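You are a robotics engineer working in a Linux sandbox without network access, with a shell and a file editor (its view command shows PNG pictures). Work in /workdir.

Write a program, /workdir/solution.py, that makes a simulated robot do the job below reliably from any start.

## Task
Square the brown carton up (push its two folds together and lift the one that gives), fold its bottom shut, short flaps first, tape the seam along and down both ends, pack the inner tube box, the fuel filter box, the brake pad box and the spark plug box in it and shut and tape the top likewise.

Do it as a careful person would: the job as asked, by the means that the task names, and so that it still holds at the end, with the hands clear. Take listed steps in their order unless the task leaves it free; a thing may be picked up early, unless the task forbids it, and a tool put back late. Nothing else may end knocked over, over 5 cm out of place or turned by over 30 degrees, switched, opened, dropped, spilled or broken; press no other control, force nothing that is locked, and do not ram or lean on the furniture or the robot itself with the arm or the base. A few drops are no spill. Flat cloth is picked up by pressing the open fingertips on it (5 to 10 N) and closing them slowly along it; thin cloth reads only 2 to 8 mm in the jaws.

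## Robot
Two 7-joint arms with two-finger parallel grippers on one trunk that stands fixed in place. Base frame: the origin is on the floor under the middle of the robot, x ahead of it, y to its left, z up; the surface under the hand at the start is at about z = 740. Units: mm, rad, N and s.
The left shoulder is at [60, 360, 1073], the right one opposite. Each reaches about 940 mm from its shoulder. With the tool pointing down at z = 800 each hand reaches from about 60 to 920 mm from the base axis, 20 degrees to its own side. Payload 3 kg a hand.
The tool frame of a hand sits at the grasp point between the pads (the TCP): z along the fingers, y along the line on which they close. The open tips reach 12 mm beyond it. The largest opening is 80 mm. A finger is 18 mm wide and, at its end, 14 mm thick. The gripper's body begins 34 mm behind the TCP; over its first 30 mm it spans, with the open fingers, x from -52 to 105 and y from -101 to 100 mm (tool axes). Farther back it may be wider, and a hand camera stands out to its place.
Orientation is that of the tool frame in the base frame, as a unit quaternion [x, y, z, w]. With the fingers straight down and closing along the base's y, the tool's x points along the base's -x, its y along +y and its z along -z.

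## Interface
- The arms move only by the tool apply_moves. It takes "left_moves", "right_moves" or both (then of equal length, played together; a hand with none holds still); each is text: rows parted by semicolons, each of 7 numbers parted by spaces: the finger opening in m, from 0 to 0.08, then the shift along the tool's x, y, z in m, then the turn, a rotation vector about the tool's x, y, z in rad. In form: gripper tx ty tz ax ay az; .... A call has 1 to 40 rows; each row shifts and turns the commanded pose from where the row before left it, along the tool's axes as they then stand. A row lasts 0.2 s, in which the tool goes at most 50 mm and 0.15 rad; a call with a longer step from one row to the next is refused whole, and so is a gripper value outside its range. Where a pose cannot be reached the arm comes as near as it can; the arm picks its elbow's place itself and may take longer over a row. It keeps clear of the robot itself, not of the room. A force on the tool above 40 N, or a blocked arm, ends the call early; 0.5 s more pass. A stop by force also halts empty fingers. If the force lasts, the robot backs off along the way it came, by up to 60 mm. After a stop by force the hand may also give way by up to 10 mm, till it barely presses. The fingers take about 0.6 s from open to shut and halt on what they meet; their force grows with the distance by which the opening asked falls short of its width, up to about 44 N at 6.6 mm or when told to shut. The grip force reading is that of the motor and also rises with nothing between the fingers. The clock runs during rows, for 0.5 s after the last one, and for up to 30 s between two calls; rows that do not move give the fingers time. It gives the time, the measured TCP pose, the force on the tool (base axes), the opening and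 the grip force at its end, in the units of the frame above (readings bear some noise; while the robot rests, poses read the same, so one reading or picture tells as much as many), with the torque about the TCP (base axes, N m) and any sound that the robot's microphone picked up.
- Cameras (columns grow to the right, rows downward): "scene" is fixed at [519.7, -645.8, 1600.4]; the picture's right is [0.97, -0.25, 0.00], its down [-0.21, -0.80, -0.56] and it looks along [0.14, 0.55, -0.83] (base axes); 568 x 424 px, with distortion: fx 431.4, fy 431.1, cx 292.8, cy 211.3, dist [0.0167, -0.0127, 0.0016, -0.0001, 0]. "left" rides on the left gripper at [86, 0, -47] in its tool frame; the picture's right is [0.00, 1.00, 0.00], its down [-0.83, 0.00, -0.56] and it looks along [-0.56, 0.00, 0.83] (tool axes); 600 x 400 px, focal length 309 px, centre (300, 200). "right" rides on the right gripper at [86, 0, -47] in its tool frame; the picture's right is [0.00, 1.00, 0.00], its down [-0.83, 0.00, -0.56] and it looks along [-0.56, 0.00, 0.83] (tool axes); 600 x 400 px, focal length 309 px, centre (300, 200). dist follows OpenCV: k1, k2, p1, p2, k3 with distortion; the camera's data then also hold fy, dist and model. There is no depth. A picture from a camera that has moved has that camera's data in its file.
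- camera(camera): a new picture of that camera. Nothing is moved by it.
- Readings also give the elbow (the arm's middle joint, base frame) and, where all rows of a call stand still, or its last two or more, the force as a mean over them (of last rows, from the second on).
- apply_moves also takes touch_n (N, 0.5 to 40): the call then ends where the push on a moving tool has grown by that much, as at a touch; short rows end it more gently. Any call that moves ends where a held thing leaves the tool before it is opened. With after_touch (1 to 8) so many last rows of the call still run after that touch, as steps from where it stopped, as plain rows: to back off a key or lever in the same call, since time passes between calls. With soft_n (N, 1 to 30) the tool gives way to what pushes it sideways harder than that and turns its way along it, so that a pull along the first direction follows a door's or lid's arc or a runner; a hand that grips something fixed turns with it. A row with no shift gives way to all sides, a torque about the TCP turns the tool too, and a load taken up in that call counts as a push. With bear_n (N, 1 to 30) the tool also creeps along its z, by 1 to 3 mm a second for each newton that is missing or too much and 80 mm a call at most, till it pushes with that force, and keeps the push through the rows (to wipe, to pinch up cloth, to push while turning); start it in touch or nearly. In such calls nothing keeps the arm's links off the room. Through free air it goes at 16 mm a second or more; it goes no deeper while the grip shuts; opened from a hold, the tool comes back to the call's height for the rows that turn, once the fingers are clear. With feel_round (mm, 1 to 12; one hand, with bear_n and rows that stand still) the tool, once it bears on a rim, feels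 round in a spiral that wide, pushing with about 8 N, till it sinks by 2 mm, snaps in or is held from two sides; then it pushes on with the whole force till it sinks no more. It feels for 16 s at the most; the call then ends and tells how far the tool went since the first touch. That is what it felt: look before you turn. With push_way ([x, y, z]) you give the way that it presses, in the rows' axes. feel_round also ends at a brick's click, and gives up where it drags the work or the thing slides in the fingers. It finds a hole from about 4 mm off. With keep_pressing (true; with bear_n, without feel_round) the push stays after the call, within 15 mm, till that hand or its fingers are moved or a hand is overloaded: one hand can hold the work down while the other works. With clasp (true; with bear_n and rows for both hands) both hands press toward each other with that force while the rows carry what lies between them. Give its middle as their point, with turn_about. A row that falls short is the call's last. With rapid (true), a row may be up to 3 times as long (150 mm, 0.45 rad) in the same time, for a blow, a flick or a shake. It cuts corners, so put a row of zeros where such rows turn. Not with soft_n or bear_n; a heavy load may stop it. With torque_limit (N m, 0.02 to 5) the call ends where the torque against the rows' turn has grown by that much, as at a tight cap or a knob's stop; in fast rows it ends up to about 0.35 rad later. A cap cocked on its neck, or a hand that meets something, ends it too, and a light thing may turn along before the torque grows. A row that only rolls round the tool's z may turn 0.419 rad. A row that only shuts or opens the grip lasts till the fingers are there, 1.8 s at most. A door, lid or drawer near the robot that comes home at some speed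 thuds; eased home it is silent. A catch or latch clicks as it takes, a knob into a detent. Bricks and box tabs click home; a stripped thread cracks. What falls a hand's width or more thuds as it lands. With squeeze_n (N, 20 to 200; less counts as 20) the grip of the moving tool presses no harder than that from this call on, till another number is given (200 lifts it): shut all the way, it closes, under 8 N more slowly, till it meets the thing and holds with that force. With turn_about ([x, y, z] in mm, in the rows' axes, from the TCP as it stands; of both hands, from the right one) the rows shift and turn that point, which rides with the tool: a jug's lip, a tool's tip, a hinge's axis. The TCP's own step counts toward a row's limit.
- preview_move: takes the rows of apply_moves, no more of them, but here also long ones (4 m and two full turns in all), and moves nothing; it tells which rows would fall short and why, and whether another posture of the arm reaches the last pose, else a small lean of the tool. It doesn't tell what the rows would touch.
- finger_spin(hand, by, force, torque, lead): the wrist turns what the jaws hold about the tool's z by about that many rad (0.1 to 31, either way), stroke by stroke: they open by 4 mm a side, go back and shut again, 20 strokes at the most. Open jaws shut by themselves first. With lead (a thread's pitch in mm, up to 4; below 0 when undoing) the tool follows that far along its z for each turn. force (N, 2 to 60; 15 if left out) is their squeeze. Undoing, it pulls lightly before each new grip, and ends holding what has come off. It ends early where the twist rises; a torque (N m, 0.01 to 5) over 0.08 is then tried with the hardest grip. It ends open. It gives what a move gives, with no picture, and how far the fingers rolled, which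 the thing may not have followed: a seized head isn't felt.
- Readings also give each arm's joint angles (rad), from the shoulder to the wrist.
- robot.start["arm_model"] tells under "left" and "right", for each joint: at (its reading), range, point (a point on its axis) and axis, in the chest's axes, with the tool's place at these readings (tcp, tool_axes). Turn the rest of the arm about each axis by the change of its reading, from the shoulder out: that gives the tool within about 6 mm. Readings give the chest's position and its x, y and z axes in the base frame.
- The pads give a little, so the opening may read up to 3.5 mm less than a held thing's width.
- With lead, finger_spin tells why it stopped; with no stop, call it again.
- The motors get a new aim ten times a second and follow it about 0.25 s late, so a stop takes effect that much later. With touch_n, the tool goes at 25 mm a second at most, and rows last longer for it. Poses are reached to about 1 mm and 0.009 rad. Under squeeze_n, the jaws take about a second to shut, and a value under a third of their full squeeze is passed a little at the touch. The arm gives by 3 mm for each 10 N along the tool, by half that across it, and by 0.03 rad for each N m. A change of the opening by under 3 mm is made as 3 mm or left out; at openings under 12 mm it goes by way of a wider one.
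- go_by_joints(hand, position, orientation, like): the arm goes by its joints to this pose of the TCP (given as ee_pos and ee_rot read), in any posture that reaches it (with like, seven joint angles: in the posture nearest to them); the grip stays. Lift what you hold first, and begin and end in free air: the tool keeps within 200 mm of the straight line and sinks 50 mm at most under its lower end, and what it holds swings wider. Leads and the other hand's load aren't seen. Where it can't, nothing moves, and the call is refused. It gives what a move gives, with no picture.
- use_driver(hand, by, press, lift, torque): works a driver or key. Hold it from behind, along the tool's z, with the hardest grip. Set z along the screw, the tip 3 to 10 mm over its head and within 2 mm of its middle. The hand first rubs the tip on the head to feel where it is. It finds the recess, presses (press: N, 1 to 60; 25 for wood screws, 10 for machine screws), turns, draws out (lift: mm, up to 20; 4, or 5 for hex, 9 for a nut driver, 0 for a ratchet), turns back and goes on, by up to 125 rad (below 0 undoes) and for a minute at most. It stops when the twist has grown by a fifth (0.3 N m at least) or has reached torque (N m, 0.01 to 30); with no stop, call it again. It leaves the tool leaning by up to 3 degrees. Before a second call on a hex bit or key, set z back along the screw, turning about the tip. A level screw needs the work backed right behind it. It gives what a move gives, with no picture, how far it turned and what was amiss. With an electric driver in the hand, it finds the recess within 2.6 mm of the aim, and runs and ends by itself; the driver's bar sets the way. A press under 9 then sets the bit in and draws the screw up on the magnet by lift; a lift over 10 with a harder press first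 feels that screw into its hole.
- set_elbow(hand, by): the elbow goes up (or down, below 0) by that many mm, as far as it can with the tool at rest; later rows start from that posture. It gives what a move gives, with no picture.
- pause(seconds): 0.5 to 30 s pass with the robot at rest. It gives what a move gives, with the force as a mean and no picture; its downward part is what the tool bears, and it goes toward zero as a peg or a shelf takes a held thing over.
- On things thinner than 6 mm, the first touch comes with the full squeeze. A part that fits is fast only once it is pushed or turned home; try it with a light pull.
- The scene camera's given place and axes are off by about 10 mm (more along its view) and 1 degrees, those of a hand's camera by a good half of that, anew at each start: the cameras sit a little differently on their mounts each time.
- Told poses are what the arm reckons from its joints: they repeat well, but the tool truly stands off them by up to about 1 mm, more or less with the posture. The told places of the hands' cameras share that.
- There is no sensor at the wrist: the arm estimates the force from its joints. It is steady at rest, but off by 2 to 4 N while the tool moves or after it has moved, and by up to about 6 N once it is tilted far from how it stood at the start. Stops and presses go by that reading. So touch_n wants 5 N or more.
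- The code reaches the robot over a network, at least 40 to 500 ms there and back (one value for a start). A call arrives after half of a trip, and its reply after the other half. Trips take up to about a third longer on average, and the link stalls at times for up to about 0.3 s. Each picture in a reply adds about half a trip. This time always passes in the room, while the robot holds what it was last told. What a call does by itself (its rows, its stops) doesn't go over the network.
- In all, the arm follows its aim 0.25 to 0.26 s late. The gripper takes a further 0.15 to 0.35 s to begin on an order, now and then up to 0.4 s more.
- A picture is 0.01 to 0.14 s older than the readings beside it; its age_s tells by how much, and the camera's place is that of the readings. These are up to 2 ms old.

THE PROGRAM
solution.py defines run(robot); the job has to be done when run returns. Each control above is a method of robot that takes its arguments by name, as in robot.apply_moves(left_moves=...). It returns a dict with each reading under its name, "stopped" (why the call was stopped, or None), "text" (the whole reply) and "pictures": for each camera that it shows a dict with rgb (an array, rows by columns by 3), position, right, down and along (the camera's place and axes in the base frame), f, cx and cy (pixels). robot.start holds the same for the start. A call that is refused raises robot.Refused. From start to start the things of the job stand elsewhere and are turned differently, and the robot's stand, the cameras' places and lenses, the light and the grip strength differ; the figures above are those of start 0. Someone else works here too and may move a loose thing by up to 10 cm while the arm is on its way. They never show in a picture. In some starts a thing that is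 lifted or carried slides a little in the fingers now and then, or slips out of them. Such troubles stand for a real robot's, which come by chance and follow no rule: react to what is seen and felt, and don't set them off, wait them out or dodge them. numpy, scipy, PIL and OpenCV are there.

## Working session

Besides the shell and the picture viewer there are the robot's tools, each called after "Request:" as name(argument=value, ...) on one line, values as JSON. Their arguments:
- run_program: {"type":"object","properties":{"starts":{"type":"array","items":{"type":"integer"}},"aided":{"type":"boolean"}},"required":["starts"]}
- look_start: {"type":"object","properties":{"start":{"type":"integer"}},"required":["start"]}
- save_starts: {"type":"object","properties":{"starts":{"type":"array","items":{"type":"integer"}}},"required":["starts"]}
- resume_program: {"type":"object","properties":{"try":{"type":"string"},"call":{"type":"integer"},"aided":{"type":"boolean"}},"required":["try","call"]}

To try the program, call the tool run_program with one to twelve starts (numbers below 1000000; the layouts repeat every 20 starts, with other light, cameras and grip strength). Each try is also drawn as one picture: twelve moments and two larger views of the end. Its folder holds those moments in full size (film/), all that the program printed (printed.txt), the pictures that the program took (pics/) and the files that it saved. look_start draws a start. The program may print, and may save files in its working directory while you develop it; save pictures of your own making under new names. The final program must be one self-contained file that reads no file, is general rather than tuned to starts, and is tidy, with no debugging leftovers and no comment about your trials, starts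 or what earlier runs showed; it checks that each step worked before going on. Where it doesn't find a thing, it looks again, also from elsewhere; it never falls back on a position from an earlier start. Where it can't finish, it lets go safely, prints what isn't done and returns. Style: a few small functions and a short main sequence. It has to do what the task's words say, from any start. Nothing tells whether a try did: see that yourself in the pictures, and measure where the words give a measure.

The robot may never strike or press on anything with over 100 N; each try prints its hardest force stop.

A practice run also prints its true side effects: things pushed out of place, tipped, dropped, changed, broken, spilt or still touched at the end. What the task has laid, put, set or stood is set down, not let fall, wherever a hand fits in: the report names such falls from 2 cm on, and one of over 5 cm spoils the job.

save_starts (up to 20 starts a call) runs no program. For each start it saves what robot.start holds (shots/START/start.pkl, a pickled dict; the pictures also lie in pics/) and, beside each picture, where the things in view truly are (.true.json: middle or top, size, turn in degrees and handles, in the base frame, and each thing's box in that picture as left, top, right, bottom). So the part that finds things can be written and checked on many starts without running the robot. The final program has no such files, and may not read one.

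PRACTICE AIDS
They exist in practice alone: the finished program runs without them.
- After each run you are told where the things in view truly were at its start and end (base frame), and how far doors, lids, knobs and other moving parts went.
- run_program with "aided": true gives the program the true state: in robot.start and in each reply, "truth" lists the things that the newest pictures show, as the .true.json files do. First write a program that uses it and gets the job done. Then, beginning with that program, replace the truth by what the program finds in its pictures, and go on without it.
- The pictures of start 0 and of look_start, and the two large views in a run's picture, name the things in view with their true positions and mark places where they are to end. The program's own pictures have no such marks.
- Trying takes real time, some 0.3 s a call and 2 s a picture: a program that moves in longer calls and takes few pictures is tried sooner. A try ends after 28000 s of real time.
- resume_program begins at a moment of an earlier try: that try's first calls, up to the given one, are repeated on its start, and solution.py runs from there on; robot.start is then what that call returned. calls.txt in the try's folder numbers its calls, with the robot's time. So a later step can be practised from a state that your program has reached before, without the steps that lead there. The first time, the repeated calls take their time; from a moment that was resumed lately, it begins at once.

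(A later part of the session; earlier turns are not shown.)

```bash
cd /workdir; cat src/e_table.py src/f_carton.py
```

```text
# ---------------------------------------------------------------- what is where

SURVEY = [{h: tool((570, y, TABLE + 380), (-sin(15), 0, -cos(15)), -X) for h, y in zip(HANDS, (-40, -420))},
          {h: tool((600, y, TABLE + 330), (0, SIDE[h] * sin(18), -cos(18)), SIDE[h] * Y) for h, y in zip(HANDS, (70, -530))},
          {h: tool((560, y, TABLE + 190), -Z, SIDE[h] * Y - 0.5 * X) for h, y in zip(HANDS, (-60, -440))}]
OFFSETS = ((0, 0, 0), (-90, 40, 20), (60, -40, 40))


def stacked(cells, height, spacing):
    return (GRID[cells] + np.arange(height, 0, -spacing)[:, None, None] * Z).reshape(-1, 3)


class Table:
    """The table and the things on it, as the hands' cameras show them."""

    def __init__(self, rig):
        self.rig, self.mounts = rig, {h: np.zeros(6) for h in HANDS}
        self.carton, self.gun = Thing('carton', 'brown', flat_shape), Thing('tape gun', 'orange', gun_shape(1), gun_shape(-1))
        self.boxes = [Thing(name, colour, *box_sides(*size)) for name, (colour, size) in BOXES.items()]
        self.loose, self.packed = [self.gun] + self.boxes, []
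        self.area = self.other = self.spot = None

    def look(self, *hands):
        return [View(self.rig.robot.camera(camera=h)['pictures'][h], self.mounts[h]) for h in hands]

    def survey(self):
        """Finds all things, the table's outline and whatever else stands on it, and calibrates the cameras."""
        things, views = [self.carton] + self.loose, []
        for offset in OFFSETS:
            for poses in SURVEY:
                self.rig.move(48, **{h: shift(*offset) @ T for h, T in poses.items()})
                views = views[-5:] + self.look('left')
                views = views[-5:] + self.look('right')
            bare, self.area = table_top(views)
            rest = self.area & (GRID[..., 1] > -800)
            for thing in things:
                find(thing, views, rest)
                rest &= ~grown(footprint(thing.parts()), 10)
            refine(things, views, (12, 8, 5, 3), list(self.mounts.values()))
            missing = [thing.name for thing in things if agreement(thing, views) < 0.65]
            if not missing:
                break
        else:
            raise Trouble('cannot find the ' + ', the '.join(missing))
        known = grown(footprint(self.carton.parts()), 12) | grown(footprint(sum((t.parts() for t in self.loose), [])), 30)
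        other = self.area & ~bare & ~known & (top_view(views, 'bare')[1] > 1)
        other = cv2.morphologyEx(other.astype(np.uint8), cv2.MORPH_OPEN, np.ones((7, 7))) > 0
        self.other = stacked(other & grown(~other, 10), 270, 10)

    def room(self, ignored):
        """A function that tells how far some points stay from all but one of the things on the table, up to 25 mm."""
        parts = [part for thing in [self.carton] + self.loose if thing is not ignored for part in thing.parts()]
        tree = cKDTree(np.vstack([self.other] + [stacked(footprint([part]), part[:, 2].max() - TABLE, 6) for part in parts]))
        return lambda points: min(25.0, tree.query(points, distance_upper_bound=25)[0].min())

    def overhang(self, points):
        """How far some points lie beyond the table's outline."""
        cells = np.clip(np.round((points[:, :2] - GRID[0, 0, :2]) / CELL).astype(int), 0, np.array(self.area.shape) - 1)
        return CELL * cv2.distanceTransform((~self.area).astype(np.uint8), cv2.DIST_L2, 3)[tuple(cells.T)].max()

    def track(self, thing, views):
        """Brings a thing's state up to date. Tells whether the views show the thing."""
        before = thing.state.copy()
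        refine([thing], views, (14, 8, 4, 3))
        if agreement(thing, views) < 0.7:
            thing.state = before.copy()
            if search(thing, views, 120, range(-36, 37, 9)) < 0.6:
                thing.state = before
                return False
        return True

    def check(self, thing, *hands):
        """Looks at a thing from where the hands are and, failing that, from elsewhere. Tells whether it was
        found where it was thought to be, with the hands unmoved."""
        before = thing.frame
        if self.track(thing, self.look(*hands)):
            mm, rad = gap(before, thing.frame)
            return mm < 12 and rad < 0.12
        self.seek(thing, *hands)
        return False

    def seek(self, thing, *hands):
        """Looks for a thing from several places: the carton near where it was, any other all over the table."""
        for offset in OFFSETS:
            views = []
            for poses in SURVEY[:2]:
                for hand in hands:
                    self.rig.travel(hand, [shift(*offset) @ poses[hand]], 330)
                views += self.look(*hands)
            if self.track(thing, views) if thing is self.carton else find_any_side(thing, views, self.area, thing.sides) > 0.6:
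                return
        raise Trouble('cannot find the ' + thing.name)

    def inspect(self, *hands):
        """The hands go to their stations and look at the carton. Tells whether it has the shape that it should have."""
        for hand in hands:
            self.rig.travel(hand, [station(self.spot, hand)], 290)
        return self.track(self.carton, self.look(*hands))


# ---------------------------------------------------------------- planning

def swept(steps, jaw):
    """The points that the hands pass through in some steps."""
    hand = hand_points(jaw)
    return np.vstack([apply(T, hand) for poses in steps for T in poses.values()])


def thinned(points, spacing=8):
    return points[np.unique(np.round(points / spacing), axis=0, return_index=True)[1]]


def level(frame):
    """The frame turned to face the robot squarely."""
    return pose(frame[:3, 3])


def work_points():
    """The space that the carton, the hands and the gun take up around the work spot, in its frame."""
    spot, lying = np.eye(4), turn(Z, -WORK_YAW)
    steps = [flip_poses(flip, *ends, angle, 0, squeeze) for flip, ends in (('stand', (lying, spot)), ('tip', (spot, lying)), ('right', (lying, spot)))
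             for angle, squeeze in ((0, -30), (0, 4), (45, 4), (90, 4), (90, -25))]
    steps.append({'left': shift(y=70) @ flip_poses('stand', lying, spot, 0, 0, -30)['left']})
    carton = [solid((-109, 109), (-79, 79), (0, 260)), apply(lying, solid((-135, 135), (-79, 79), (0, 260))), solid((109, 232), (-30, 30), (100, 260))]
    points = thinned(np.vstack([swept(steps, 44)] + carton))
    return points[(points[:, 2] < 85) | (points[:, 0] > 120)]


WORK_YAW = 20


def plan_spot(table):
    """The work spot: both arms reach it for all steps, and it has the most room."""
    room, points, options = table.room(table.carton), work_points(), []
    for x in range(480, 621, 10):
        for reach in range(715, 776, 10):
            spot = place(x, 360 - np.sqrt(reach ** 2 - (x - 60) ** 2), WORK_YAW)
            strain = abs(reach - 745) / 10 + abs(x - 545) / 30 + table.overhang(apply(level(spot), [(-105, 0, 0)])) / 2
            options.append((min(room(apply(spot, points)), 12) - strain, len(options), spot))
    return max(options)[2]


def opening_room(room, edge, spot):
    """The room that the hands and the carton have while it is opened from this place."""
    stages = opening_stages(edge, spot)[::2]
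    hands = swept([fold_poses(edge, 0, 0, press=-7)] + [fold_poses(*stage) for stage in stages], 40)
    walls = [apply(T @ turn(X, angle), solid((-131, 131), (0, length), (0, 0)))
             for T, left, right, _, _ in [(edge, 0, 0, 0, 0)] + stages for angle, length in ((left, LONG), (-right, -SHORT))]
    points = np.vstack([hands] + walls)
    return room(points[points[:, 2] < TABLE + 85])


def plan_edge(table):
    """The place for the flat carton that leaves room to open it and takes the least dragging."""
    room, edge, options = table.room(table.carton), table.carton.frame, []
    card = solid((-131, 131), (-SHORT, LONG), (8, 8))
    least = min(room(apply(edge, card)), 8) - 2
    yaw = table.carton.state[2]
    moves = [(x, y, a) for x in range(-120, 61, 15) for y in range(-90, 91, 15) for a in (0, -yaw / 2, -yaw, -10, 10)]
    for x, y, a in sorted(moves, key=lambda m: np.linalg.norm(np.multiply(m, (1, 1, 3)))):
        there = shift(x, y) @ edge @ turn(Z, a)
        stretch = np.linalg.norm(apply(there, (0, LONG, 0))[:2] - (60, 360))
        if stretch < 765 and table.overhang(apply(there, [(-70, -SHORT, 0), (-70, LONG, 0)])) < 25 \
                and min(room(apply(between(edge, there, s), card)) for s in (0.3, 0.6, 1)) > least:
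            options.append((opening_room(room, there, level(table.spot)), -len(options), there))
            if options[-1][0] > 7 or len(options) > 150:
                break
    if not options:
        raise Trouble('there is no room for the carton')
    return max(options)[::2]


# ---------------------------------------------------------------- squaring, turning and folding the carton

def drag(rig, table, there):
    """Both hands press on the flat carton and slide it."""
    edge = table.carton.frame
    rig.bring(together([drag_poses(edge, 80), drag_poses(edge, 9), drag_poses(there, 9)]), 200, jaw=40)
    if table.check(table.carton, *HANDS):
        edge = table.carton.frame
        rig.go(**drag_poses(edge, 28))
        rig.go(6, **drag_poses(edge, 9))
        rig.move(6, 0.03, 2, {'bear_n': 6}, **together([drag_poses(edge, 9)] * 5 + [drag_poses(there, 9)]))
        rig.go(**drag_poses(there, 80))
        table.carton.become(flat_shape, there)
        table.check(table.carton, *HANDS)


def open_up(rig, table):
    """Pushes the flat carton's folds together and lifts them until it has opened. Tells whether it has."""
    carton, spot = table.carton, level(table.spot)
    edge = carton.frame
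    beside = fold_poses(edge, 0, 0, press=-6)
    rig.bring(together([lifted(beside, 80), beside] + [fold_poses(*s) for s in opening_stages(edge, spot)[::2]]), 200, jaw=40)
    if not table.check(carton, *HANDS):
        return False
    edge = carton.frame
    beside = fold_poses(edge, 0, 0, press=-6)
    rig.go(**lifted(beside, 45))
    pushes = [lifted(fold_poses(edge, 0, 0, press=mm), up) for mm, up in ((6, 0), (6, 0), (6, 6), (6, 6), (13, 6), (15, 8))]
    stuck = rig.move(8, **beside) or rig.move(4, **together(pushes)) \
        or rig.move(8, **together([fold_poses(*stage) for stage in opening_stages(edge, spot)]))
    for hand, step in (('right', shift(y=-48, z=24)), ('left', shift(y=36, z=18))):
        rig.move(5, **{hand: shift(z=40) @ rig.aim[hand] if stuck else step @ rig.aim[hand]})
    rig.move(**{h: shift(y=30 * SIDE[h], z=60) @ rig.aim[h] for h in HANDS})
    carton.become(lying_shape(130), spot, 20)
    if table.inspect(*HANDS):
        return True
    carton.become(flat_shape, edge)
    table.check(carton, *HANDS)
    return False


def square_up(rig, table):
    table.spot = plan_spot(table)
    for attempt in range(6):
        room, there = plan_edge(table)
        mm, rad = gap(there, table.carton.frame)
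        if attempt < 3 and mm + 100 * rad > 1 and opening_room(table.room(table.carton), table.carton.frame, level(table.spot)) < room - 3:
            drag(rig, table, there)
        elif open_up(rig, table):
            return
    raise Trouble('the carton does not open')


def flip(rig, table, name, there, shape, *angles):
    """Clasps the carton by its long walls and sets it down there, turned by a quarter turn into this shape."""
    carton = table.carton
    for _ in range(3):
        here, before = carton.frame, (carton.shape, carton.frame, *carton.state[3:])
        lean = 0 if name == 'tip' else np.tan(np.radians(carton.state[3]))
        near = flip_poses(name, here @ shift(y=155 * lean), there, 0, 0, -6 - 30 * abs(lean))
        wide = {h: here @ shift(y=SIDE[h] * (22 + max(0, SIDE[h] * 50 * lean))) @ inv(here) @ T for h, T in near.items()}
        held, way = flip_poses(name, here, there, 0, 0, 4), flip_way(name, here, there)
        rig.bring(together([lifted(wide, 100), wide] + way), 300, jaw=44)
        cut = rig.move(**wide) or rig.move(10, **near) or rig.move(4, **held) \
            or rig.move(15, 0.08, 0, {'clasp': True, 'bear_n': 14}, **together(way))
        if cut:
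            rig.move(5, **{h: rig.aim[h] @ shift(z=-25) for h in HANDS})
        else:
            rig.move(5, **together([flip_poses(name, here, there, 90, 1, squeeze) for squeeze in (-4, -25)]))
        rig.move(**lifted(rig.aim, 60))
        carton.become(shape, there, *angles)
        if table.inspect(*HANDS):
            return
        carton.become(*before)
        if not table.inspect(*HANDS):
            break
    raise Trouble('the carton has not turned over')


def rim_of(table, side):
    return table.carton.frame @ shift(z=HINGE[side])


def spread_flaps(rig, table, side):
    """The long flaps are bent outward until they stay out of the hands' way."""
    for _ in range(3):
        arc = [spread_poses(rim_of(table, side), angle) for angle in (-10, *range(0, 111, 10), 90, 70, 50, 35)]
        rig.bring(together([lifted(arc[0], 50)] + arc), HINGE[side] + 140, jaw=60)
        if not rig.move(15, **arc[0]):
            rig.move(15, **together(arc[1:]))
        rig.move(**lifted(rig.aim, 70))
        table.carton.state[5:] = -52
        if not table.inspect(*HANDS):
            table.carton.state[5:] = 0
            table.check(table.carton, *HANDS)
        if table.carton.state[5:].max() < -40:
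            return
    raise Trouble('the long flaps do not stay spread')


def crease_short_flaps(rig, table, side):
    """Both short flaps are folded past shut, so that they stay well folded."""
    for _ in range(3):
        arc = [short_flap_poses(rim_of(table, side), *step) for step in SHORT_ARC]
        rig.bring(together([lifted(arc[0], 50)] + arc), HINGE[side] + 140, jaw=80)
        rig.go(**arc[0])
        cut = rig.move(12, **together(arc[1:]))
        rig.move(**lifted(rig.aim, 70))
        table.carton.state[4] = 58
        if not table.inspect(*HANDS):
            raise Trouble('cannot find the carton')
        if not cut:
            return
    raise Trouble('the short flaps do not fold')


def fold_long_flaps(rig, table, side):
    """The left hand holds the short flaps down for the right long flap, folds the left one and then holds both."""
    rim, height = rim_of(table, side), HINGE[side] + 120
    left, right = ([long_flap_pose(rim, hand, *step) for step in LONG_ARC] for hand in HANDS)
    ends = [end_hold(rim, z, y) for y, z in END_ARC]
    rig.jaw.update(left=80, right=40)
    rig.travel('right', [shift(z=40) @ right[0]] + right, height)
    rig.travel('left', [short_hold(rim, 60), short_hold(rim, -2)] + left, height)
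    for z, rig.jaw['left'] in ((24, 80), (12, 73), (-2, 66)):
        rig.go(10, left=short_hold(rim, z))
    rig.go(right=right[0])
    rig.go(12, right=right[1:-1])
    rig.go(6, right=right[-1])
    rig.go(left=[short_hold(rim, z, y) for y, z in ((52, 16), (88, 50), (120, 100))])
    rig.jaw['left'] = 40
    rig.go(left=[raised(left[0], HINGE[side] + 100), left[0]])
    rig.go(12, left=left[1:-1] + [left[-3], left[-5], shift(z=70) @ left[-5]])
    rig.jaw['left'] = 80
    rig.travel('left', ends, height)
    rig.go(left=ends[1])
    rig.go(8, left=ends[2:])
    rig.go(right=rim @ shift(y=-60, z=80) @ inv(rim) @ rig.aim['right'])
    table.carton.become(shut_shape(side, table.carton.state[3]), table.carton.frame)
    if not table.inspect('right'):
        raise Trouble('the flaps are not shut')
```

```bash
cd /workdir; cat src/g_tape.py src/h_pack.py src/i_main.py; cat dev/dbg.py dev/full.py
```

```text
# ---------------------------------------------------------------- taping

def take_gun(rig, table):
    gun = table.gun
    for _ in range(4):
        rig.jaw['right'] = 60
        rig.travel('right', [shift(z=110) @ gun.frame @ GUN_GRIP, gun.frame @ GUN_GRIP], 280)
        if table.check(gun, 'right'):
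            grip = gun.frame @ GUN_GRIP
            rig.go(right=shift(z=40) @ grip)
            if not rig.move(12, right=grip):
                rig.grip(200, right=0)
                if not rig.move(15, right=shift(z=80) @ grip) and 17 < rig.width('right') < 27:
                    return
            rig.grip(right=60)
            rig.move(right=shift(z=110) @ grip)
    raise Trouble('cannot pick the tape gun up')


def put_gun_back(rig, table):
    grip = table.gun.frame @ GUN_GRIP
    rig.travel('right', [shift(z=90) @ grip, grip], 300)
    rig.move(right=shift(z=25) @ grip)
    rig.move(6, right=shift(z=1) @ grip)
    rig.grip(right=60)
    rig.move(right=shift(z=110) @ grip)


def roll(rig, rim, *way):
    """The roller runs along a way of (x, z, lean). Tells whether tape was heard coming off the roll."""
    rig.go(50, right=roller_path(rim, way))
    return rig.heard('rip')


def tape_seam(rig, table, side):
    """The gun runs up the far end, along the seam and down the near end, where its blade cuts. The left hand
    holds the flaps shut, first ahead of it and then beside it. On the ends it presses until the tape takes."""
    rim = rim_of(table, side)
    ways = [roller_pose(rim, *point) for point in ((135, -58, 6), (100, 11, 0), (0, 11, 0), (-125, -8, 54), (-112, -60, 54), (-125, -60, 38))]
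    rig.travel('right', [rim @ shift(y=-110) @ inv(rim) @ ways[0]] + ways, 300)
    rig.go(right=ways[0])
    for x in (111, 106, 101):
        if roll(rig, rim, (135, -58, 6), (x, -58, 6), (x, -34, 6)):
            break
        roll(rig, rim, (x, -34, 6), (135, -34, 6), (135, -58, 6))
    else:
        raise Trouble('the tape does not take on the far end')
    roll(rig, rim, (x, -34, 6), (x, -4, 6), (108, 6, 3), (100, 11, 0), (50, 11, 0))
    rig.go(left=[end_hold(rim, 35), end_hold(rim, 70, 110), rim @ shift(y=50) @ inv(rim) @ side_hold(rim, 42), side_hold(rim, 12)])
    rig.go(5, left=side_hold(rim, -8))
    roll(rig, rim, (50, 11, 0), (10, 11, 0), (-90, 10, 54))
    roll(rig, rim, (-90, 10, 54), (-104, 10, 54), (-116, 7, 54), (-123, 0, 54), (-125, -8, 54))
    for x in (-113, -108, -103):
        if roll(rig, rim, (-125, -8, 54), (x, -14, 54), (x, -36, 54)):
            break
        roll(rig, rim, (x, -36, 54), (-125, -36, 54), (-125, -8, 54))
    else:
        raise Trouble('the tape does not take on the near end')
    roll(rig, rim, (x, -36, 54), (x, -60, 54))
    roll(rig, rim, (x, -60, 54), (x, -60, 38))
    roll(rig, rim, (x, -60, 38), (-130, -55, 42), (-130, 25, 50), (-70, 80, 10))
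    rig.go(left=rim @ shift(y=60, z=90) @ inv(rim) @ rig.aim['left'])


# ---------------------------------------------------------------- packing

LANES = {'inner tube box': -25, 'fuel filter box': 30, 'brake pad box': -25, 'spark plug box': 30}


def heights(boxes, points):
    """How high the packed boxes or the floor reach under some points."""
    tops = np.full(len(points), TABLE + FLOOR)
    for box in boxes:
        over = (np.abs(apply(inv(box.frame), points)[:, :2]) < box.size[:2] / 2 + 2.5).all(1)
        tops[over] = np.maximum(tops[over], box.parts()[0][:, 2].max())
    return tops


def plan_puts(table, box):
    """The ways to set a box into the carton, best first: a cost, the grip and the hand's pose. A good one lets the
    box settle by little, where it lies steady and well under the flaps."""
    length, width, height = box.size
    underside, options = solid((-length / 2, length / 2), (-width / 2, width / 2), (0, 0), 8), []
    fingers = solid((-9, 9), (-width / 2 - 20, width / 2 + 20), (12, 12))
    for grip in (box_grip(box, *way) for way in BOX_GRIPS):
        for x, y in block((-47, -37, -27, -17, -7, 7, 17, 27, 37, 47), np.clip(range(-30, 31, 4), width / 2 - 48, 48 - width / 2), [0])[:, :2]:
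            put = put_pose(table.carton.frame, x, y)
            points = apply(put @ inv(grip), underside)
            tops = heights(table.packed, np.vstack([points, apply(put, fingers)]))
            lift = max(0, (tops - np.r_[points[:, 2], apply(put, fingers)[:, 2]]).max() + 1)
            bearing = underside[tops[:len(points)] > tops[:len(points)].max() - 6]
            steady = min(-bearing[:, :2].min(0).max(), bearing[:, :2].max(0).min())
            rest = tops[:len(points)].max()
            fall = apply(put @ inv(grip), (0, 0, height / 2))[2] + lift - rest - height / 2
            cost = fall + 2 * max(0, 14 - steady) + 3 * max(0, rest + height - TABLE - 80) + abs(y - LANES[box.name]) / 4 + abs(abs(x) - 25) / 10
            options.append((cost, len(options), grip, shift(z=lift) @ put, rest - TABLE))
    return [option[:1] + option[2:] for option in sorted(options)]


def in_reach(rig, hand, *path):
    arm = rig.arm[hand]
    return arm.best_posture([arm.above(path[0], 280), *path], rig.joints(hand), 8)[1] > 0.05


def plan_take(rig, hand, room, frame, grip, jaw, margin):
    """The hand's pose for this grip on either end of a box, if it has room and is in reach."""
    takes = [frame @ turn(Z, end) @ grip for end in (0, 180)]
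    options = [(room(apply(take, hand_points(jaw))), k, take) for k, take in enumerate(takes)]
    return next((take for free, _, take in sorted(options, reverse=True) if free > margin and in_reach(rig, hand, take)), None)


def shove(rig, table, hand, box, grip):
    """The fingertips press on a box and slide it by the shortest way to where the hand can take it."""
    room, (length, width, height) = table.room(box), box.size
    body = apply(box.frame, solid((-length / 2, length / 2), (-width / 2, width / 2), (height / 2, height / 2), 8))
    least, hand_body = min(room(body), 6) - 2, hand_points(0)
    for way in (mm * np.array([cos(a), sin(a), 0]) for mm in range(20, 201, 15) for a in range(0, 360, 20)):
        if table.overhang(body + way + 10 * unit(way)) > 0 or min(room(body + s * way) for s in np.linspace(0.1, 1, 7)) < least \
                or plan_take(rig, hand, room, pose(way) @ box.frame, grip, width + 18, 14) is None:
            continue
        presses = [shove_pose(box, yaw, lean) for lean in (0, 25, -25) for yaw in range(0, 360, 20)]
        frees = [min(12, *(room(apply(press, hand_body) + s * way) for s in (0, 0.5, 1))) for press in presses]
        for press in (presses[k] for k in np.argsort(np.negative(frees), kind='stable')):
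            if in_reach(rig, hand, press, pose(way) @ press):
                rig.jaw[hand] = 0
                rig.travel(hand, [shift(z=90) @ press, press, pose(way) @ press], 280)
                if table.check(box, hand):
                    rig.go(**{hand: shift(z=15) @ press})
                    rig.go(5, **{hand: press})
                    rig.move(8, 0.03, 2, {'bear_n': 6}, **{hand: [press] * 4 + [pose(way) @ press]})
                    rig.go(**{hand: shift(z=90) @ rig.aim[hand]})
                    box.state[:2] += way[:2]
                    table.check(box, hand)
                return
    raise Trouble('there is no room to take the ' + box.name)


def is_inside(rig, table, hand, box, x):
    """Looks into the carton. If the box is there, it counts as packed, where it is seen to lie."""
    rig.travel(hand, [peer_pose(table.carton.frame, x)], 262)
    views = table.look(hand)
    inside = footprint([apply(table.carton.frame, block((-LONG / 2, LONG / 2), (-SHORT / 2, SHORT / 2), [0]))])
    if (top_view(views, box.colour, 30)[0] * inside).sum() * CELL ** 2 < 300:
        return False
    box.ground = 'brown'
    if not table.track(box, views):
        bases = {FLOOR} | {other.parts()[0][:, 2].max() - TABLE for other in table.packed}
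        find_any_side(box, views, inside, [box_shape(*np.ptp(side()[0], axis=0), base) for side in box.sides for base in bases])
    table.loose.remove(box)
    table.packed.append(box)
    return True


def pack_box(rig, table, box):
    for _ in range(8):
        hand = 'left' if apply(inv(table.carton.frame), box.frame[:3, 3])[1] > -60 else 'right'
        _, grip, put, rest = next(option for option in plan_puts(table, box) if in_reach(rig, hand, option[2]))
        width = box.size[1]
        take = plan_take(rig, hand, table.room(box), box.frame, grip, width + 18, 4)
        if take is None:
            shove(rig, table, hand, box, grip)
            continue
        rig.jaw[hand], held = width + 18, inv(box.frame) @ take
        rig.travel(hand, [shift(z=90) @ take, take], 280)
        if not table.check(box, hand):
            continue
        take = box.frame @ held
        try:
            rig.go(**{hand: shift(z=35) @ take})
            rig.go(10, **{hand: take})
            rig.grip(20, **{hand: 0})
            if abs(rig.width(hand) - width) > 8:
                raise Trouble('the grip has missed')
            rig.travel(hand, [shift(z=60) @ put, put], 280)
            rig.move(8, options={'touch_n': 8}, **{hand: put})
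            box.become(box_shape(*box.size, rest), put @ inv(grip))
        except Trouble as why:
            print('The %s: %s.' % (box.name, why))
        rig.grip(**{hand: width + 10})
        if is_inside(rig, table, hand, box, apply(inv(table.carton.frame), put[:3, 3])[0]):
            return
        table.seek(box, *HANDS)
        table.inspect(*HANDS)
    raise Trouble('cannot pack the ' + box.name)


# ---------------------------------------------------------------- the job

def shut_and_tape(rig, table, side):
    crease_short_flaps(rig, table, side)
    fold_long_flaps(rig, table, side)
    take_gun(rig, table)
    tape_seam(rig, table, side)
    put_gun_back(rig, table)
    table.inspect(*HANDS)


def run(robot):
    rig = Rig(robot)
    table = Table(rig)
    try:
        table.survey()
        square_up(rig, table)
        flip(rig, table, 'stand', table.spot, open_shape('bottom'), 0, 0, 0, 0)
        spread_flaps(rig, table, 'bottom')
        shut_and_tape(rig, table, 'bottom')
        flip(rig, table, 'tip', level(table.spot), lying_shape(59), 0)
        flip(rig, table, 'right', table.spot, open_shape('top'), 0, 0, 0, 0)
        spread_flaps(rig, table, 'top')
        for box in table.boxes:
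            pack_box(rig, table, box)
        table.inspect(*HANDS)
        shut_and_tape(rig, table, 'top')
    except Trouble as why:
        print('Not done: %s.' % why)


# ---------------------------------------------------------------- dev only
import pickle
np.set_printoptions(precision=1, suppress=True, linewidth=200)
def truth(r): return {t['name'].replace('brown carton ', ''): t for t in r.get('truth', [])}
def angles(T): return ' '.join('%s=%.0f' % (''.join(w[0] for w in n.split()), t['now']) for n, t in sorted(T.items()) if 'now' in t and abs(t['now']) > 1.5 and n not in ('back wall', 'right wall'))
def heard(rig): return ' '.join(l for l in rig.now['text'].split('\n') if 'heard' in l)
def log(rig, tag, cam=None):
    L = rig.now; T = truth(rig.robot.camera(camera=cam) if cam else L); c = T.get('brown carton')
    print('%s t=%.0f %s| %s | %s FL %s FR %s' % (tag, L['time'], (L['stopped'] or '')[:60], angles(T), '%s y%.0f t%.0f' % (np.array(c['centre']).astype(int), c['yaw'], c['tilt']) if c else '', rig.force('left'), rig.force('right')), heard(rig))
    return T
class Counted:
    def __init__(s, robot): s.r, s.n, s.start, s.Refused, s.T = robot, 0, robot.start, robot.Refused, {}
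    def __getattr__(s, k):
        def call(**a):
            try: out = getattr(s.r, k)(**a)
            except s.Refused as why: print('   #%d refused %s: %s' % (s.n, k, str(why)[:110])); raise
            s.n += 1
            if k == 'camera': s.T.update(truth(out))
            else:
                odd = [l for l in out['text'].split('\n') if 'heard' in l or 'out of reach' in l or not (':' in l[:24] and l.split(':')[0].split('_')[0].split()[0] in ('time', 'left', 'right', 'chest')) and l.strip() and not l.startswith(('truth', '[{'))]
                odd = [l for l in odd if not any(w in l for w in ('pressed toward', 'crept', 'mean over', 'joints allow'))]
                if odd: print('   #%d t=%.0f %s' % (s.n, out['time'], ' / '.join(odd)[:170]))
            return out
        return call
_rig_init = Rig.__init__
def _init(self, robot): _rig_init(self, Counted(robot))
Rig.__init__ = _init
def true_of(T, thing):
    if thing.name != 'carton':
        t = T.get(thing.name) or T.get('blue ' + thing.name); return t and np.r_[t['centre'][:2], t['yaw'], t['centre'][2] - TABLE, t['tilt']]
    a, b = T.get('left wall'), T.get('right wall')
    if not (a and b): return None
    return np.r_[(np.array(a['centre'][:2]) + b['centre'][:2]) / 2, T['brown carton']['yaw'] if 'brown carton' in T else np.nan]
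_track = Table.track
def track(self, thing, views):
    b = thing.state.copy(); ok = _track(self, thing, views); R = self.rig.robot
    print('  #%d t=%.0f see %s %s %.2f was %s is %s true %s %s' % (R.n, self.rig.now['time'], thing.name.split()[0], ok, agreement(thing, views), b[:3], thing.state, true_of(R.T, thing), angles(R.T) if thing is self.carton else '')); R.T = {}
    return ok
Table.track = track
def snapshot(rig, table, tag):
    pickle.dump(dict(aim=rig.aim, jaw=rig.jaw, mounts=table.mounts, area=table.area, other=table.other, spot=table.spot, states=[t.state for t in [table.carton, table.gun] + table.boxes], shapes=[t.shape()[0] for t in table.boxes], loose=[t.name for t in table.loose]), open('snap_%d.pkl' % rig.robot.n, 'wb'))
    print('== %s done at call %d t=%.0f' % (tag, rig.robot.n, rig.now['time']))
def restore(robot, blob, shape):
    import base64, zlib
    d = pickle.loads(zlib.decompress(base64.b64decode(blob))); rig = Rig(robot); table = Table(rig)
    rig.aim, rig.jaw, table.mounts, table.area, table.other, table.spot = (d[k] for k in ('aim', 'jaw', 'mounts', 'area', 'other', 'spot'))
    for t, s in zip([table.carton, table.gun] + table.boxes, d['states']): t.state = s
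    for t, c in zip(table.boxes, d['shapes']):
        t.shape = box_shape(*np.ptp(c, axis=0), c[:, 2].min())
        if t.name not in d['loose']: table.packed.append(t); t.ground = 'brown'
    table.loose = [t for t in table.loose if t.name in d['loose']]; table.carton.shape = shape
    return rig, table
def _wrap(name):
    f = globals().get(name)
    def g(rig, table, *a):
        out = f(rig, table, *a); snapshot(rig, table, name + ' ' + ' '.join(str(getattr(x, 'name', x)) for x in a[:1] if not isinstance(x, np.ndarray))); return out
    if f: globals()[name] = g
for _n in ('drag', 'square_up', 'flip', 'crease_short_flaps', 'fold_long_flaps', 'take_gun', 'put_gun_back', 'tape_seam', 'spread_flaps', 'pack_box', 'shove'): _wrap(_n)
def verbose(rig, frame):
    """logs the carton's true place in the frame after every move"""
    move = rig.move
    def logged(*a, **k):
        out = move(*a, **k); n = rig.robot.n; rig.robot.camera(camera='scene'); T = rig.robot.T; rig.robot.T = {}; rig.robot.n = n
        w = T.get('back wall') or T.get('brown carton'); c = T.get('brown carton')
        p = apply(inv(frame), c['centre']) if c else np.zeros(3); R = frame[:3, :3].T
        print(' #%d %s c%s y%s %s | L%s R%s' % (n, '+'.join(h[0] + str(apply(inv(frame), rig.pose(h)[:3, 3]).astype(int)) for h in HANDS if h in k), p[:2], c and c['yaw'], angles(T), R @ rig.force('left'), R @ rig.force('right')), apart(rig))
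        return out
    rig.move = logged
def apart(rig):
    def skeleton(h):
        T, P, A = rig.arm[h].forward(rig.joints(h)); seg = lambda a, b: np.linspace(a, b, 14); H = hand_points(rig.width(h))
        return {'upper': (seg(P[1], P[3]), 60), 'fore': (seg(P[3], P[5]), 55), 'wrist': (np.vstack([seg(P[5], apply(T, (0, 0, -210))), seg(apply(T, (0, 0, -240)), apply(T, (0, 0, -105)))]), 48), 'hand': (apply(T, H[H[:, 2] > -105]), 0)}
    L, R = skeleton('left'), skeleton('right')
    return ' '.join('%s%s%d' % (a[0], b[0], d) for d, a, b in sorted((cKDTree(a).query(b)[0].min() - ra - rb, na, nb) for na, (a, ra) in L.items() for nb, (b, rb) in R.items())[:2] if d < 80)
def peek(rig, hand, eye, target, height=300, side=None):
    along = unit(np.subtract(target, eye)); best = None
    for a in range(0, 360, 30):
        up = unit(np.cross(along, Z)); R0 = np.column_stack([up, np.cross(along, up), along]) @ rot(np.radians(a) * Z)
        M = pose((86, 0, -47), np.column_stack([(0, 1, 0), unit((-0.83, 0, -0.56)), unit((-0.56, 0, 0.83))]))
        T = pose(eye, R0) @ inv(M)
        if T[2, 2] < -0.3 and apply(T, hand_points(80))[:, 2].min() > TABLE + 90:
            e = rig.arm[hand].best_posture([T], rig.joints(hand), 6)[1] - 0.3 * gap(T, rig.aim[hand])[1]
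            if best is None or e > best[0]: best = e, T
    rig.travel(hand, [best[1]], height); rig.robot.camera(camera=hand)
def gun_log(rig, rim, tag):
    h = heard(rig); rig.robot.T = {}; rig.robot.camera(camera='scene'); T = rig.robot.T; g = T.get('blue tape gun'); s = ''
    if g:
        N = rig.pose('right') @ inv(GUN_GRIP); v = apply(inv(N), g['handles'][0]) - apply(inv(N), g['centre'])
        s = 'tw %.1f piv %.1f c%s' % (np.degrees(np.arctan2(-v[1], -v[0]) - np.arctan2(18.3, 92.9)), np.degrees(np.arctan2(v[2], -v[0])), apply(inv(N), g['centre']) + (38.5, 9, -29))
    c = T.get('brown carton')
    print(tag, s, 'w%.1f' % rig.width('right'), rim[:3, :3].T @ rig.force('right'), ' '.join('%.0f' % t['now'] for n, t in sorted(T.items()) if n in ('back bottom flap', 'front bottom flap', 'back top flap', 'front top flap')), apply(inv(rim), c['centre'])[:2] if c else '', h[6:40], apart(rig))
_roll = roll
def roll(rig, rim, *way):
    ok = _roll(rig, rim, *way); gun_log(rig, rim, '  #%d %s' % (rig.robot.n, way[-1])); return ok
import builtins, traceback
LINES = []
def print(*a):
    LINES.append(' '.join(str(x) for x in a)); open('log.txt', 'a').write(LINES[-1] + '\n')
def digest():
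    keep = [l for l in LINES if any(w in l for w in ('stopped', 'refused', 'thud', 'leant', 'Not done', 'The ', ' False ', 'Error', 'reach', 'end t='))]
    builtins.print('\n'.join(l[:170] for l in keep[-12:]))
_run = run
_put = put_gun_back
def put_gun_back(rig, table):
    _put(rig, table)
    if PEEK:
        rim = pose(table.carton.frame[:3, 3] + (table.carton.parts()[0][:, 2].max() - TABLE) * Z, table.carton.frame[:3, :3])
        try:
            peek(rig, 'left', apply(rim, (-215, 130, 90)), apply(rim, (-108, 0, -30)), 330); peek(rig, 'left', apply(rim, (215, 130, 90)), apply(rim, (108, 0, -30)), 330)
        except Exception as e: print('peek', e)
PEEK = True
def run(robot):
    try: _run(robot)
    except Exception: print('Error', traceback.format_exc()[-600:])
    T = truth(robot.camera(camera='scene')); print('end t=%.0f' % robot.pause(seconds=0.5)['time'], angles(T)); digest()
```

```bash
cd /workdir; cat dev/e19.py dev/e18.py dev/fake.py dev/t7.py dev/show.py dev/t11.py dev/off.py dev/lay.py; ls runs | tail -20; ls shots | head -50; nproc
```

```text
def run(robot):
    side = SIDE_; rig, table = restore(robot, BLOB, shut_shape(side, 2))
    rim = rim_of(table, side); rig.aim['right'] = roller_pose(rim, 135, -58, 6); print(gap(rig.aim['right'], rig.pose('right')))
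    way = WAY
    for a, b in zip(way, way[1:]): roll(rig, rim, a, b)
    builtins.print('\n'.join(l for l in LINES if 'heard' not in l))
def run(robot):
    rig = Rig(robot); table = Table(rig)
    try:
        table.survey(); square_up(rig, table); print(table.spot[:2, 3])
        flip(rig, table, 'stand', table.spot, open_shape('bottom'), 0, 0, 0, 0)
        spread_flaps(rig, table, 'bottom'); crease_short_flaps(rig, table, 'bottom'); fold_long_flaps(rig, table, 'bottom'); take_gun(rig, table)
        tape_seam(rig, table, 'bottom'); rim = rim_of(table, 'bottom')
        put_gun_back(rig, table)
        peek(rig, 'left', apply(rim, (-215, 130, 90)), apply(rim, (-108, 0, -30)), 330)
        peek(rig, 'left', apply(rim, (215, 130, 90)), apply(rim, (108, 0, -30)), 330)
    except Trouble as why: print('TROUBLE', why)
    log(rig, 'end', 'scene')
# kinematic stand-in for the robot: reach, arm-to-arm clearance and room per step
__name__ = 'x'; exec(open('/workdir/dev/t4.py').read())
class Fake:
    class Refused(Exception): pass
    def __init__(s, table):
        s.q = {h: Q0[h].copy() for h in HANDS}; s.cmd = {h: ARM[h].forward(s.q[h])[0] for h in HANDS}; s.jaw = dict(left=80, right=80)
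        s.t, s.calls, s.table, s.ignore, s.extra = 0, 0, table, (), {}; s.reset(); s.start = dict(S0, **s.read())
    def reset(s): s.ease, s.near, s.room, s.hops, s.roomf = (9, ''), (999,), (99, ''), 0, None
    def read(s, text=''):
        d = dict(stopped=None, text=text, time=s.t)
        for h in HANDS:
            T = ARM[h].forward(s.q[h])[0]
            d.update({h + '_ee_pos': T[:3, 3], h + '_ee_rot': Rotation.from_matrix(T[:3, :3]).as_quat(), h + '_joint angles': s.q[h], h + '_contact_force': np.zeros(3), h + '_gripper_width': s.jaw[h] or s.table.fake_width})
        return d
    def note(s, hands):
        if s.roomf is None: s.roomf = room_without(s.table, s.ignore)
        for h in hands:
            s.ease = min(s.ease, (round(float(ARM[h].ease(s.q[h])), 2), h[0] + str(s.calls)))
            P = apply(ARM[h].forward(s.q[h])[0], np.vstack([hand_points(s.jaw[h] or s.table.fake_width)] + s.extra.get(h, [])))
            s.room = min(s.room, (round(s.roomf(P)), h[0] + str(s.calls)))
        s.near = min(s.near, apart(s.q['left'], s.q['right'])[0] + (s.calls,))
    def apply_moves(s, **a):
        rows = {h: [np.array(r.split(), float) for r in a[h + '_moves'].split(';')] for h in HANDS if h + '_moves' in a}; text = ''; s.calls += 1
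        for k in range(len(next(iter(rows.values())))):
            for h, R in rows.items():
                r = R[k]; assert np.linalg.norm(r[1:4]) <= 0.05 and np.linalg.norm(r[4:]) <= 0.15
                s.jaw[h] = r[0] * 1000; s.cmd[h] = s.cmd[h] @ pose(r[1:4] * 1000, rot(r[4:])); q = ARM[h].solve(s.cmd[h], s.q[h], 15)
                if q is None: text = 'out of reach ' + h
                else: s.q[h] = q
            s.t += 0.2
            if k % 2 or k == len(R) - 1: s.note(rows)
        if text:
            print('      !! call %d %s' % (s.calls, text))
            for h in rows: s.cmd[h] = ARM[h].forward(s.q[h])[0]
        s.t += 0.8
        return s.read(text)
    def go_by_joints(s, hand, position, like, orientation):
        q0, s.calls = s.q[hand], s.calls + 1; s.hops += 1
        for k in np.linspace(0, 1, 9)[1:]: s.q[hand] = q0 + k * (np.array(like) - q0); s.note([hand])
        s.cmd[hand] = ARM[hand].forward(s.q[hand])[0]; s.t += 4
        return s.read()
    def pause(s, seconds): s.t += seconds; return s.read()
    def report(s, tag):
        bad = s.ease[0] < 0.05 or (s.near[0] < (5 if s.near[1:3] == ("hand", "hand") else 60)) or s.room[0] < 4
        if bad or VERBOSE: print('  %s %-26s t=%3.0f ease %s near %s room %s hops %d' % ('!!' if bad else '  ', tag, s.t, s.ease, s.near, s.room, s.hops))
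        s.reset()
def room_without(t, ignore):
    keep = t.loose; t.loose = [x for x in keep if x not in ignore]; f = t.room(t.carton); t.loose = keep; return f
VERBOSE = True; Rig.heard = lambda s, x: True
TABLES = tables()
Table.look = lambda self, *h: []
Table.track = lambda self, thing, views: True
def fake(t):
    robot = Fake(t); t.fake_width = 22; rig = t.rig = Rig(robot)
    for poses in SURVEY: rig.move(48, **poses)
    robot.reset()
    return robot, rig
def step(f, rig, table, *a, ignore=()):
    rig.robot.ignore = ignore; rig.robot.roomf = None
    try: f(rig, table, *a)
    except Trouble as why: print('  TROUBLE', why)
    rig.robot.report(f.__name__ + ' ' + ' '.join(str(getattr(x, 'name', x)) for x in a[:1] if not isinstance(x, np.ndarray)))
exec(open('/workdir/dev/fake.py').read())
import sys
VERBOSE = sys.argv[1] == 'v'
def is_inside(rig, table, hand, box, x):
    rig.travel(hand, [peer_pose(table.carton.frame, x)], 262); table.loose.remove(box); table.packed.append(box)
    print('       ', box.name, apply(inv(table.carton.frame), box.frame[:3, 3])[:2], box.parts()[0][:, 2].min() - TABLE) if VERBOSE else 0
    return True
for n in map(int, sys.argv[2:]):
    t = TABLES[n]; robot, rig = fake(t); t0 = time.time()
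    t.spot = plan_spot(t); print('layout', n, t.spot[:2, 3]); t.carton.become(shut_shape('bottom', 2), t.spot @ shift(8, 4) @ turn(Z, 6)); t.inspect(*HANDS); robot.reset()
    step(flip, rig, t, 'tip', level(t.spot), lying_shape(59), 0)
    step(flip, rig, t, 'right', t.spot, open_shape('top'), 0, 0, 0, 0); step(spread_flaps, rig, t, 'top')
    for box in t.boxes:
        t.fake_width = box.size[1]; b = box.state.copy(); _shove = shove
        def shove(rig, table, hand, box, grip): _shove(rig, table, hand, box, grip); print('     shove', box.name, (box.state - b)[:2])
        step(pack_box, rig, t, box, ignore=(box,)); shove = _shove
    t.fake_width = 22; t.inspect(*HANDS); step(crease_short_flaps, rig, t, 'top'); step(fold_long_flaps, rig, t, 'top'); step(take_gun, rig, t, ignore=(t.gun,))
    step(tape_seam, rig, t, 'top', ignore=(t.gun,)); step(put_gun_back, rig, t, ignore=(t.gun,)); print('   cpu %.0f' % (time.time() - t0))
__name__ = 'x'; exec(open('/workdir/dev/off.py').read())
import json
from PIL import Image
def view(f, mounts):
    j = json.load(open(f[:-4] + '.json')); j['rgb'] = np.array(Image.open(f).convert('RGB')); return View(j, mounts[f[:-4].split('_')[-1]])
def draw(v, *things):
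    im = np.ascontiguousarray(v.rgb.astype(np.uint8)[..., ::-1])
    for t in things:
        w, n = v.outline(t.parts())
        if not len(w): continue
        px = v.project(w @ np.vstack(t.parts())); e = v.edges(t, 2); f = {tuple(r) for r in np.round(e[0], 4)}
        for r, p, nn in zip(np.round(w, 4), px, n):
            a = v.read(v.masks[t.ground], (p - 4 * nn)[None])[0] > 0.5 or v.read(v.masks[t.colour], (p + 4 * nn)[None])[0] > 0.5
            if np.abs(p).max() < 2000: cv2.circle(im, tuple(np.round(p).astype(int).tolist()), 1, (0, 255, 0) if tuple(r) in f else (0, 0, 255) if a else (255, 255, 0), -1)
    return im
def snap(f): return pickle.load(open(f, 'rb'))
def sheet(ims, cols=2, scale=1.0):
    ims = [cv2.resize(i, None, fx=scale, fy=scale, interpolation=cv2.INTER_AREA) for i in ims]; ims += [0 * ims[0]] * (-len(ims) % cols)
    cv2.imwrite('/workdir/v/a.png', np.vstack([np.hstack(ims[k:k + cols]) for k in range(0, len(ims), cols)]))
exec(open('/workdir/dev/fake.py').read())
T = TABLES
for n, t in sorted(T.items()):
    robot, rig = fake(t); t.spot = plan_spot(t); t.carton.become(open_shape('top'), t.spot @ shift(3, 0), 2, 0, -55, -55); out = []
    for box, ways in zip(t.boxes, ((1, 0), (2, 1, 0), (0,), (0,))):
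        room = t.room(box); res = []
        for w in ways:
            best_ = (-99, 0, 0)
            for end in (0, 180):
                take = box.frame @ turn(Z, end) @ box_grip(box, *BOX_GRIPS[w]); r = room(apply(take, hand_points(box.size[1] + 18)))
                e = best('left', [ARM['left'].above(take, 280), take], 8)[0]
                best_ = max(best_, (min(r / 25, e), r, e))
            res.append('%d/%.1f' % best_[1:] + ('!' if best_[1] < 4 or best_[2] < 0.05 else ''))
        out.append(' '.join(res)); t.loose.remove(box)
    print(n, t.spot[:2, 3].astype(int), ' | '.join(out))
import glob, pickle, time
for f in sorted(glob.glob('/workdir/src/*.py')): exec(open(f).read())
np.set_printoptions(precision=2, suppress=True, linewidth=220)
def start(n): return pickle.load(open(f'/workdir/shots/{n}/start.pkl', 'rb'))
S0 = start(0); ARM = {h: Arm(S0, h) for h in HANDS}
Q0 = {h: np.array(S0[h + '_joint angles']) for h in HANDS}
def best(h, path, tries=20):
    arm = ARM[h]; rng = np.random.default_rng(0); found = []; b = (-9, None, None)
    for seed in rng.uniform([-1.2, -0.3, -1.2, 1, -2, 0.2, -3.6], [1.2, 1.2, 1.2, 2.8, 2, 2.5, 2], (tries, 7)):
        q = arm.solve(path[0], seed)
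        if q is not None and all(np.abs(q - o).max() > 0.25 for o in found):
            found.append(q); e, q1 = arm.follow(q, path[1:])
            if e > b[0]: b = (e, q, q1)
    return b
def skeleton(h, q, jaw=80):
    T, P, A = ARM[h].forward(q)
    seg = lambda a, b: np.linspace(a, b, 14)
    return {'upper': (seg(P[1], P[3]), 60), 'fore': (seg(P[3], P[5]), 55), 'wrist': (np.vstack([seg(P[5], apply(T, (0, 0, -210))), seg(apply(T, (0, 0, -240)), apply(T, (0, 0, -105)))]), 48), 'hand': (apply(T, hand_points(jaw)[np.r_[hand_points(jaw)[:, 2] > -105]]), 0)}
def apart(ql, qr):
    L, R = skeleton('left', ql), skeleton('right', qr)
    return sorted((round(cKDTree(a).query(b)[0].min() - ra - rb), na, nb) for na, (a, ra) in L.items() for nb, (b, rb) in R.items())
import json, glob, pickle, numpy as np
def layout(n):
    T = {}
    for f in glob.glob(f'/workdir/shots/{n}/pics/*.true.json'):
        for t in json.load(open(f))['things']: T[t['name']] = t
    for f in glob.glob(f'/workdir/runs/*_start{n+20}/survey.pkl'):
        for k, t in pickle.load(open(f, 'rb'))['truth'].items(): T.setdefault(t['name'], t)
    return T
if __name__ == '__main__':
    for n in range(20):
        T = layout(n); s = '%2d' % n
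        for k in ('brown carton', 'inner tube box', 'fuel filter box', 'brake pad box', 'spark plug box', 'blue tape gun'):
            t = T.get(k); s += ' | %4d %4d %4d' % (*t['centre'][:2], t['yaw']) if t else ' |       -       '
        print(s, [k for k in T if 'carton' not in k and 'box' not in k and 'gun' not in k])
    print(T.get('blue tape gun'))
063_start38
064_start38
065_start38
066_start38
067_start38
068_start38
069_start38
070_start38
071_start38
072_start38
073_start38
074_start12
074_start38
075_start12
076_start12
077_start1
077_start17
077_start4
078_start1
079_start1
0
1
10
11
12
13
14
15
16
17
18
19
2
3
4
5
6
7
8
9
2
```

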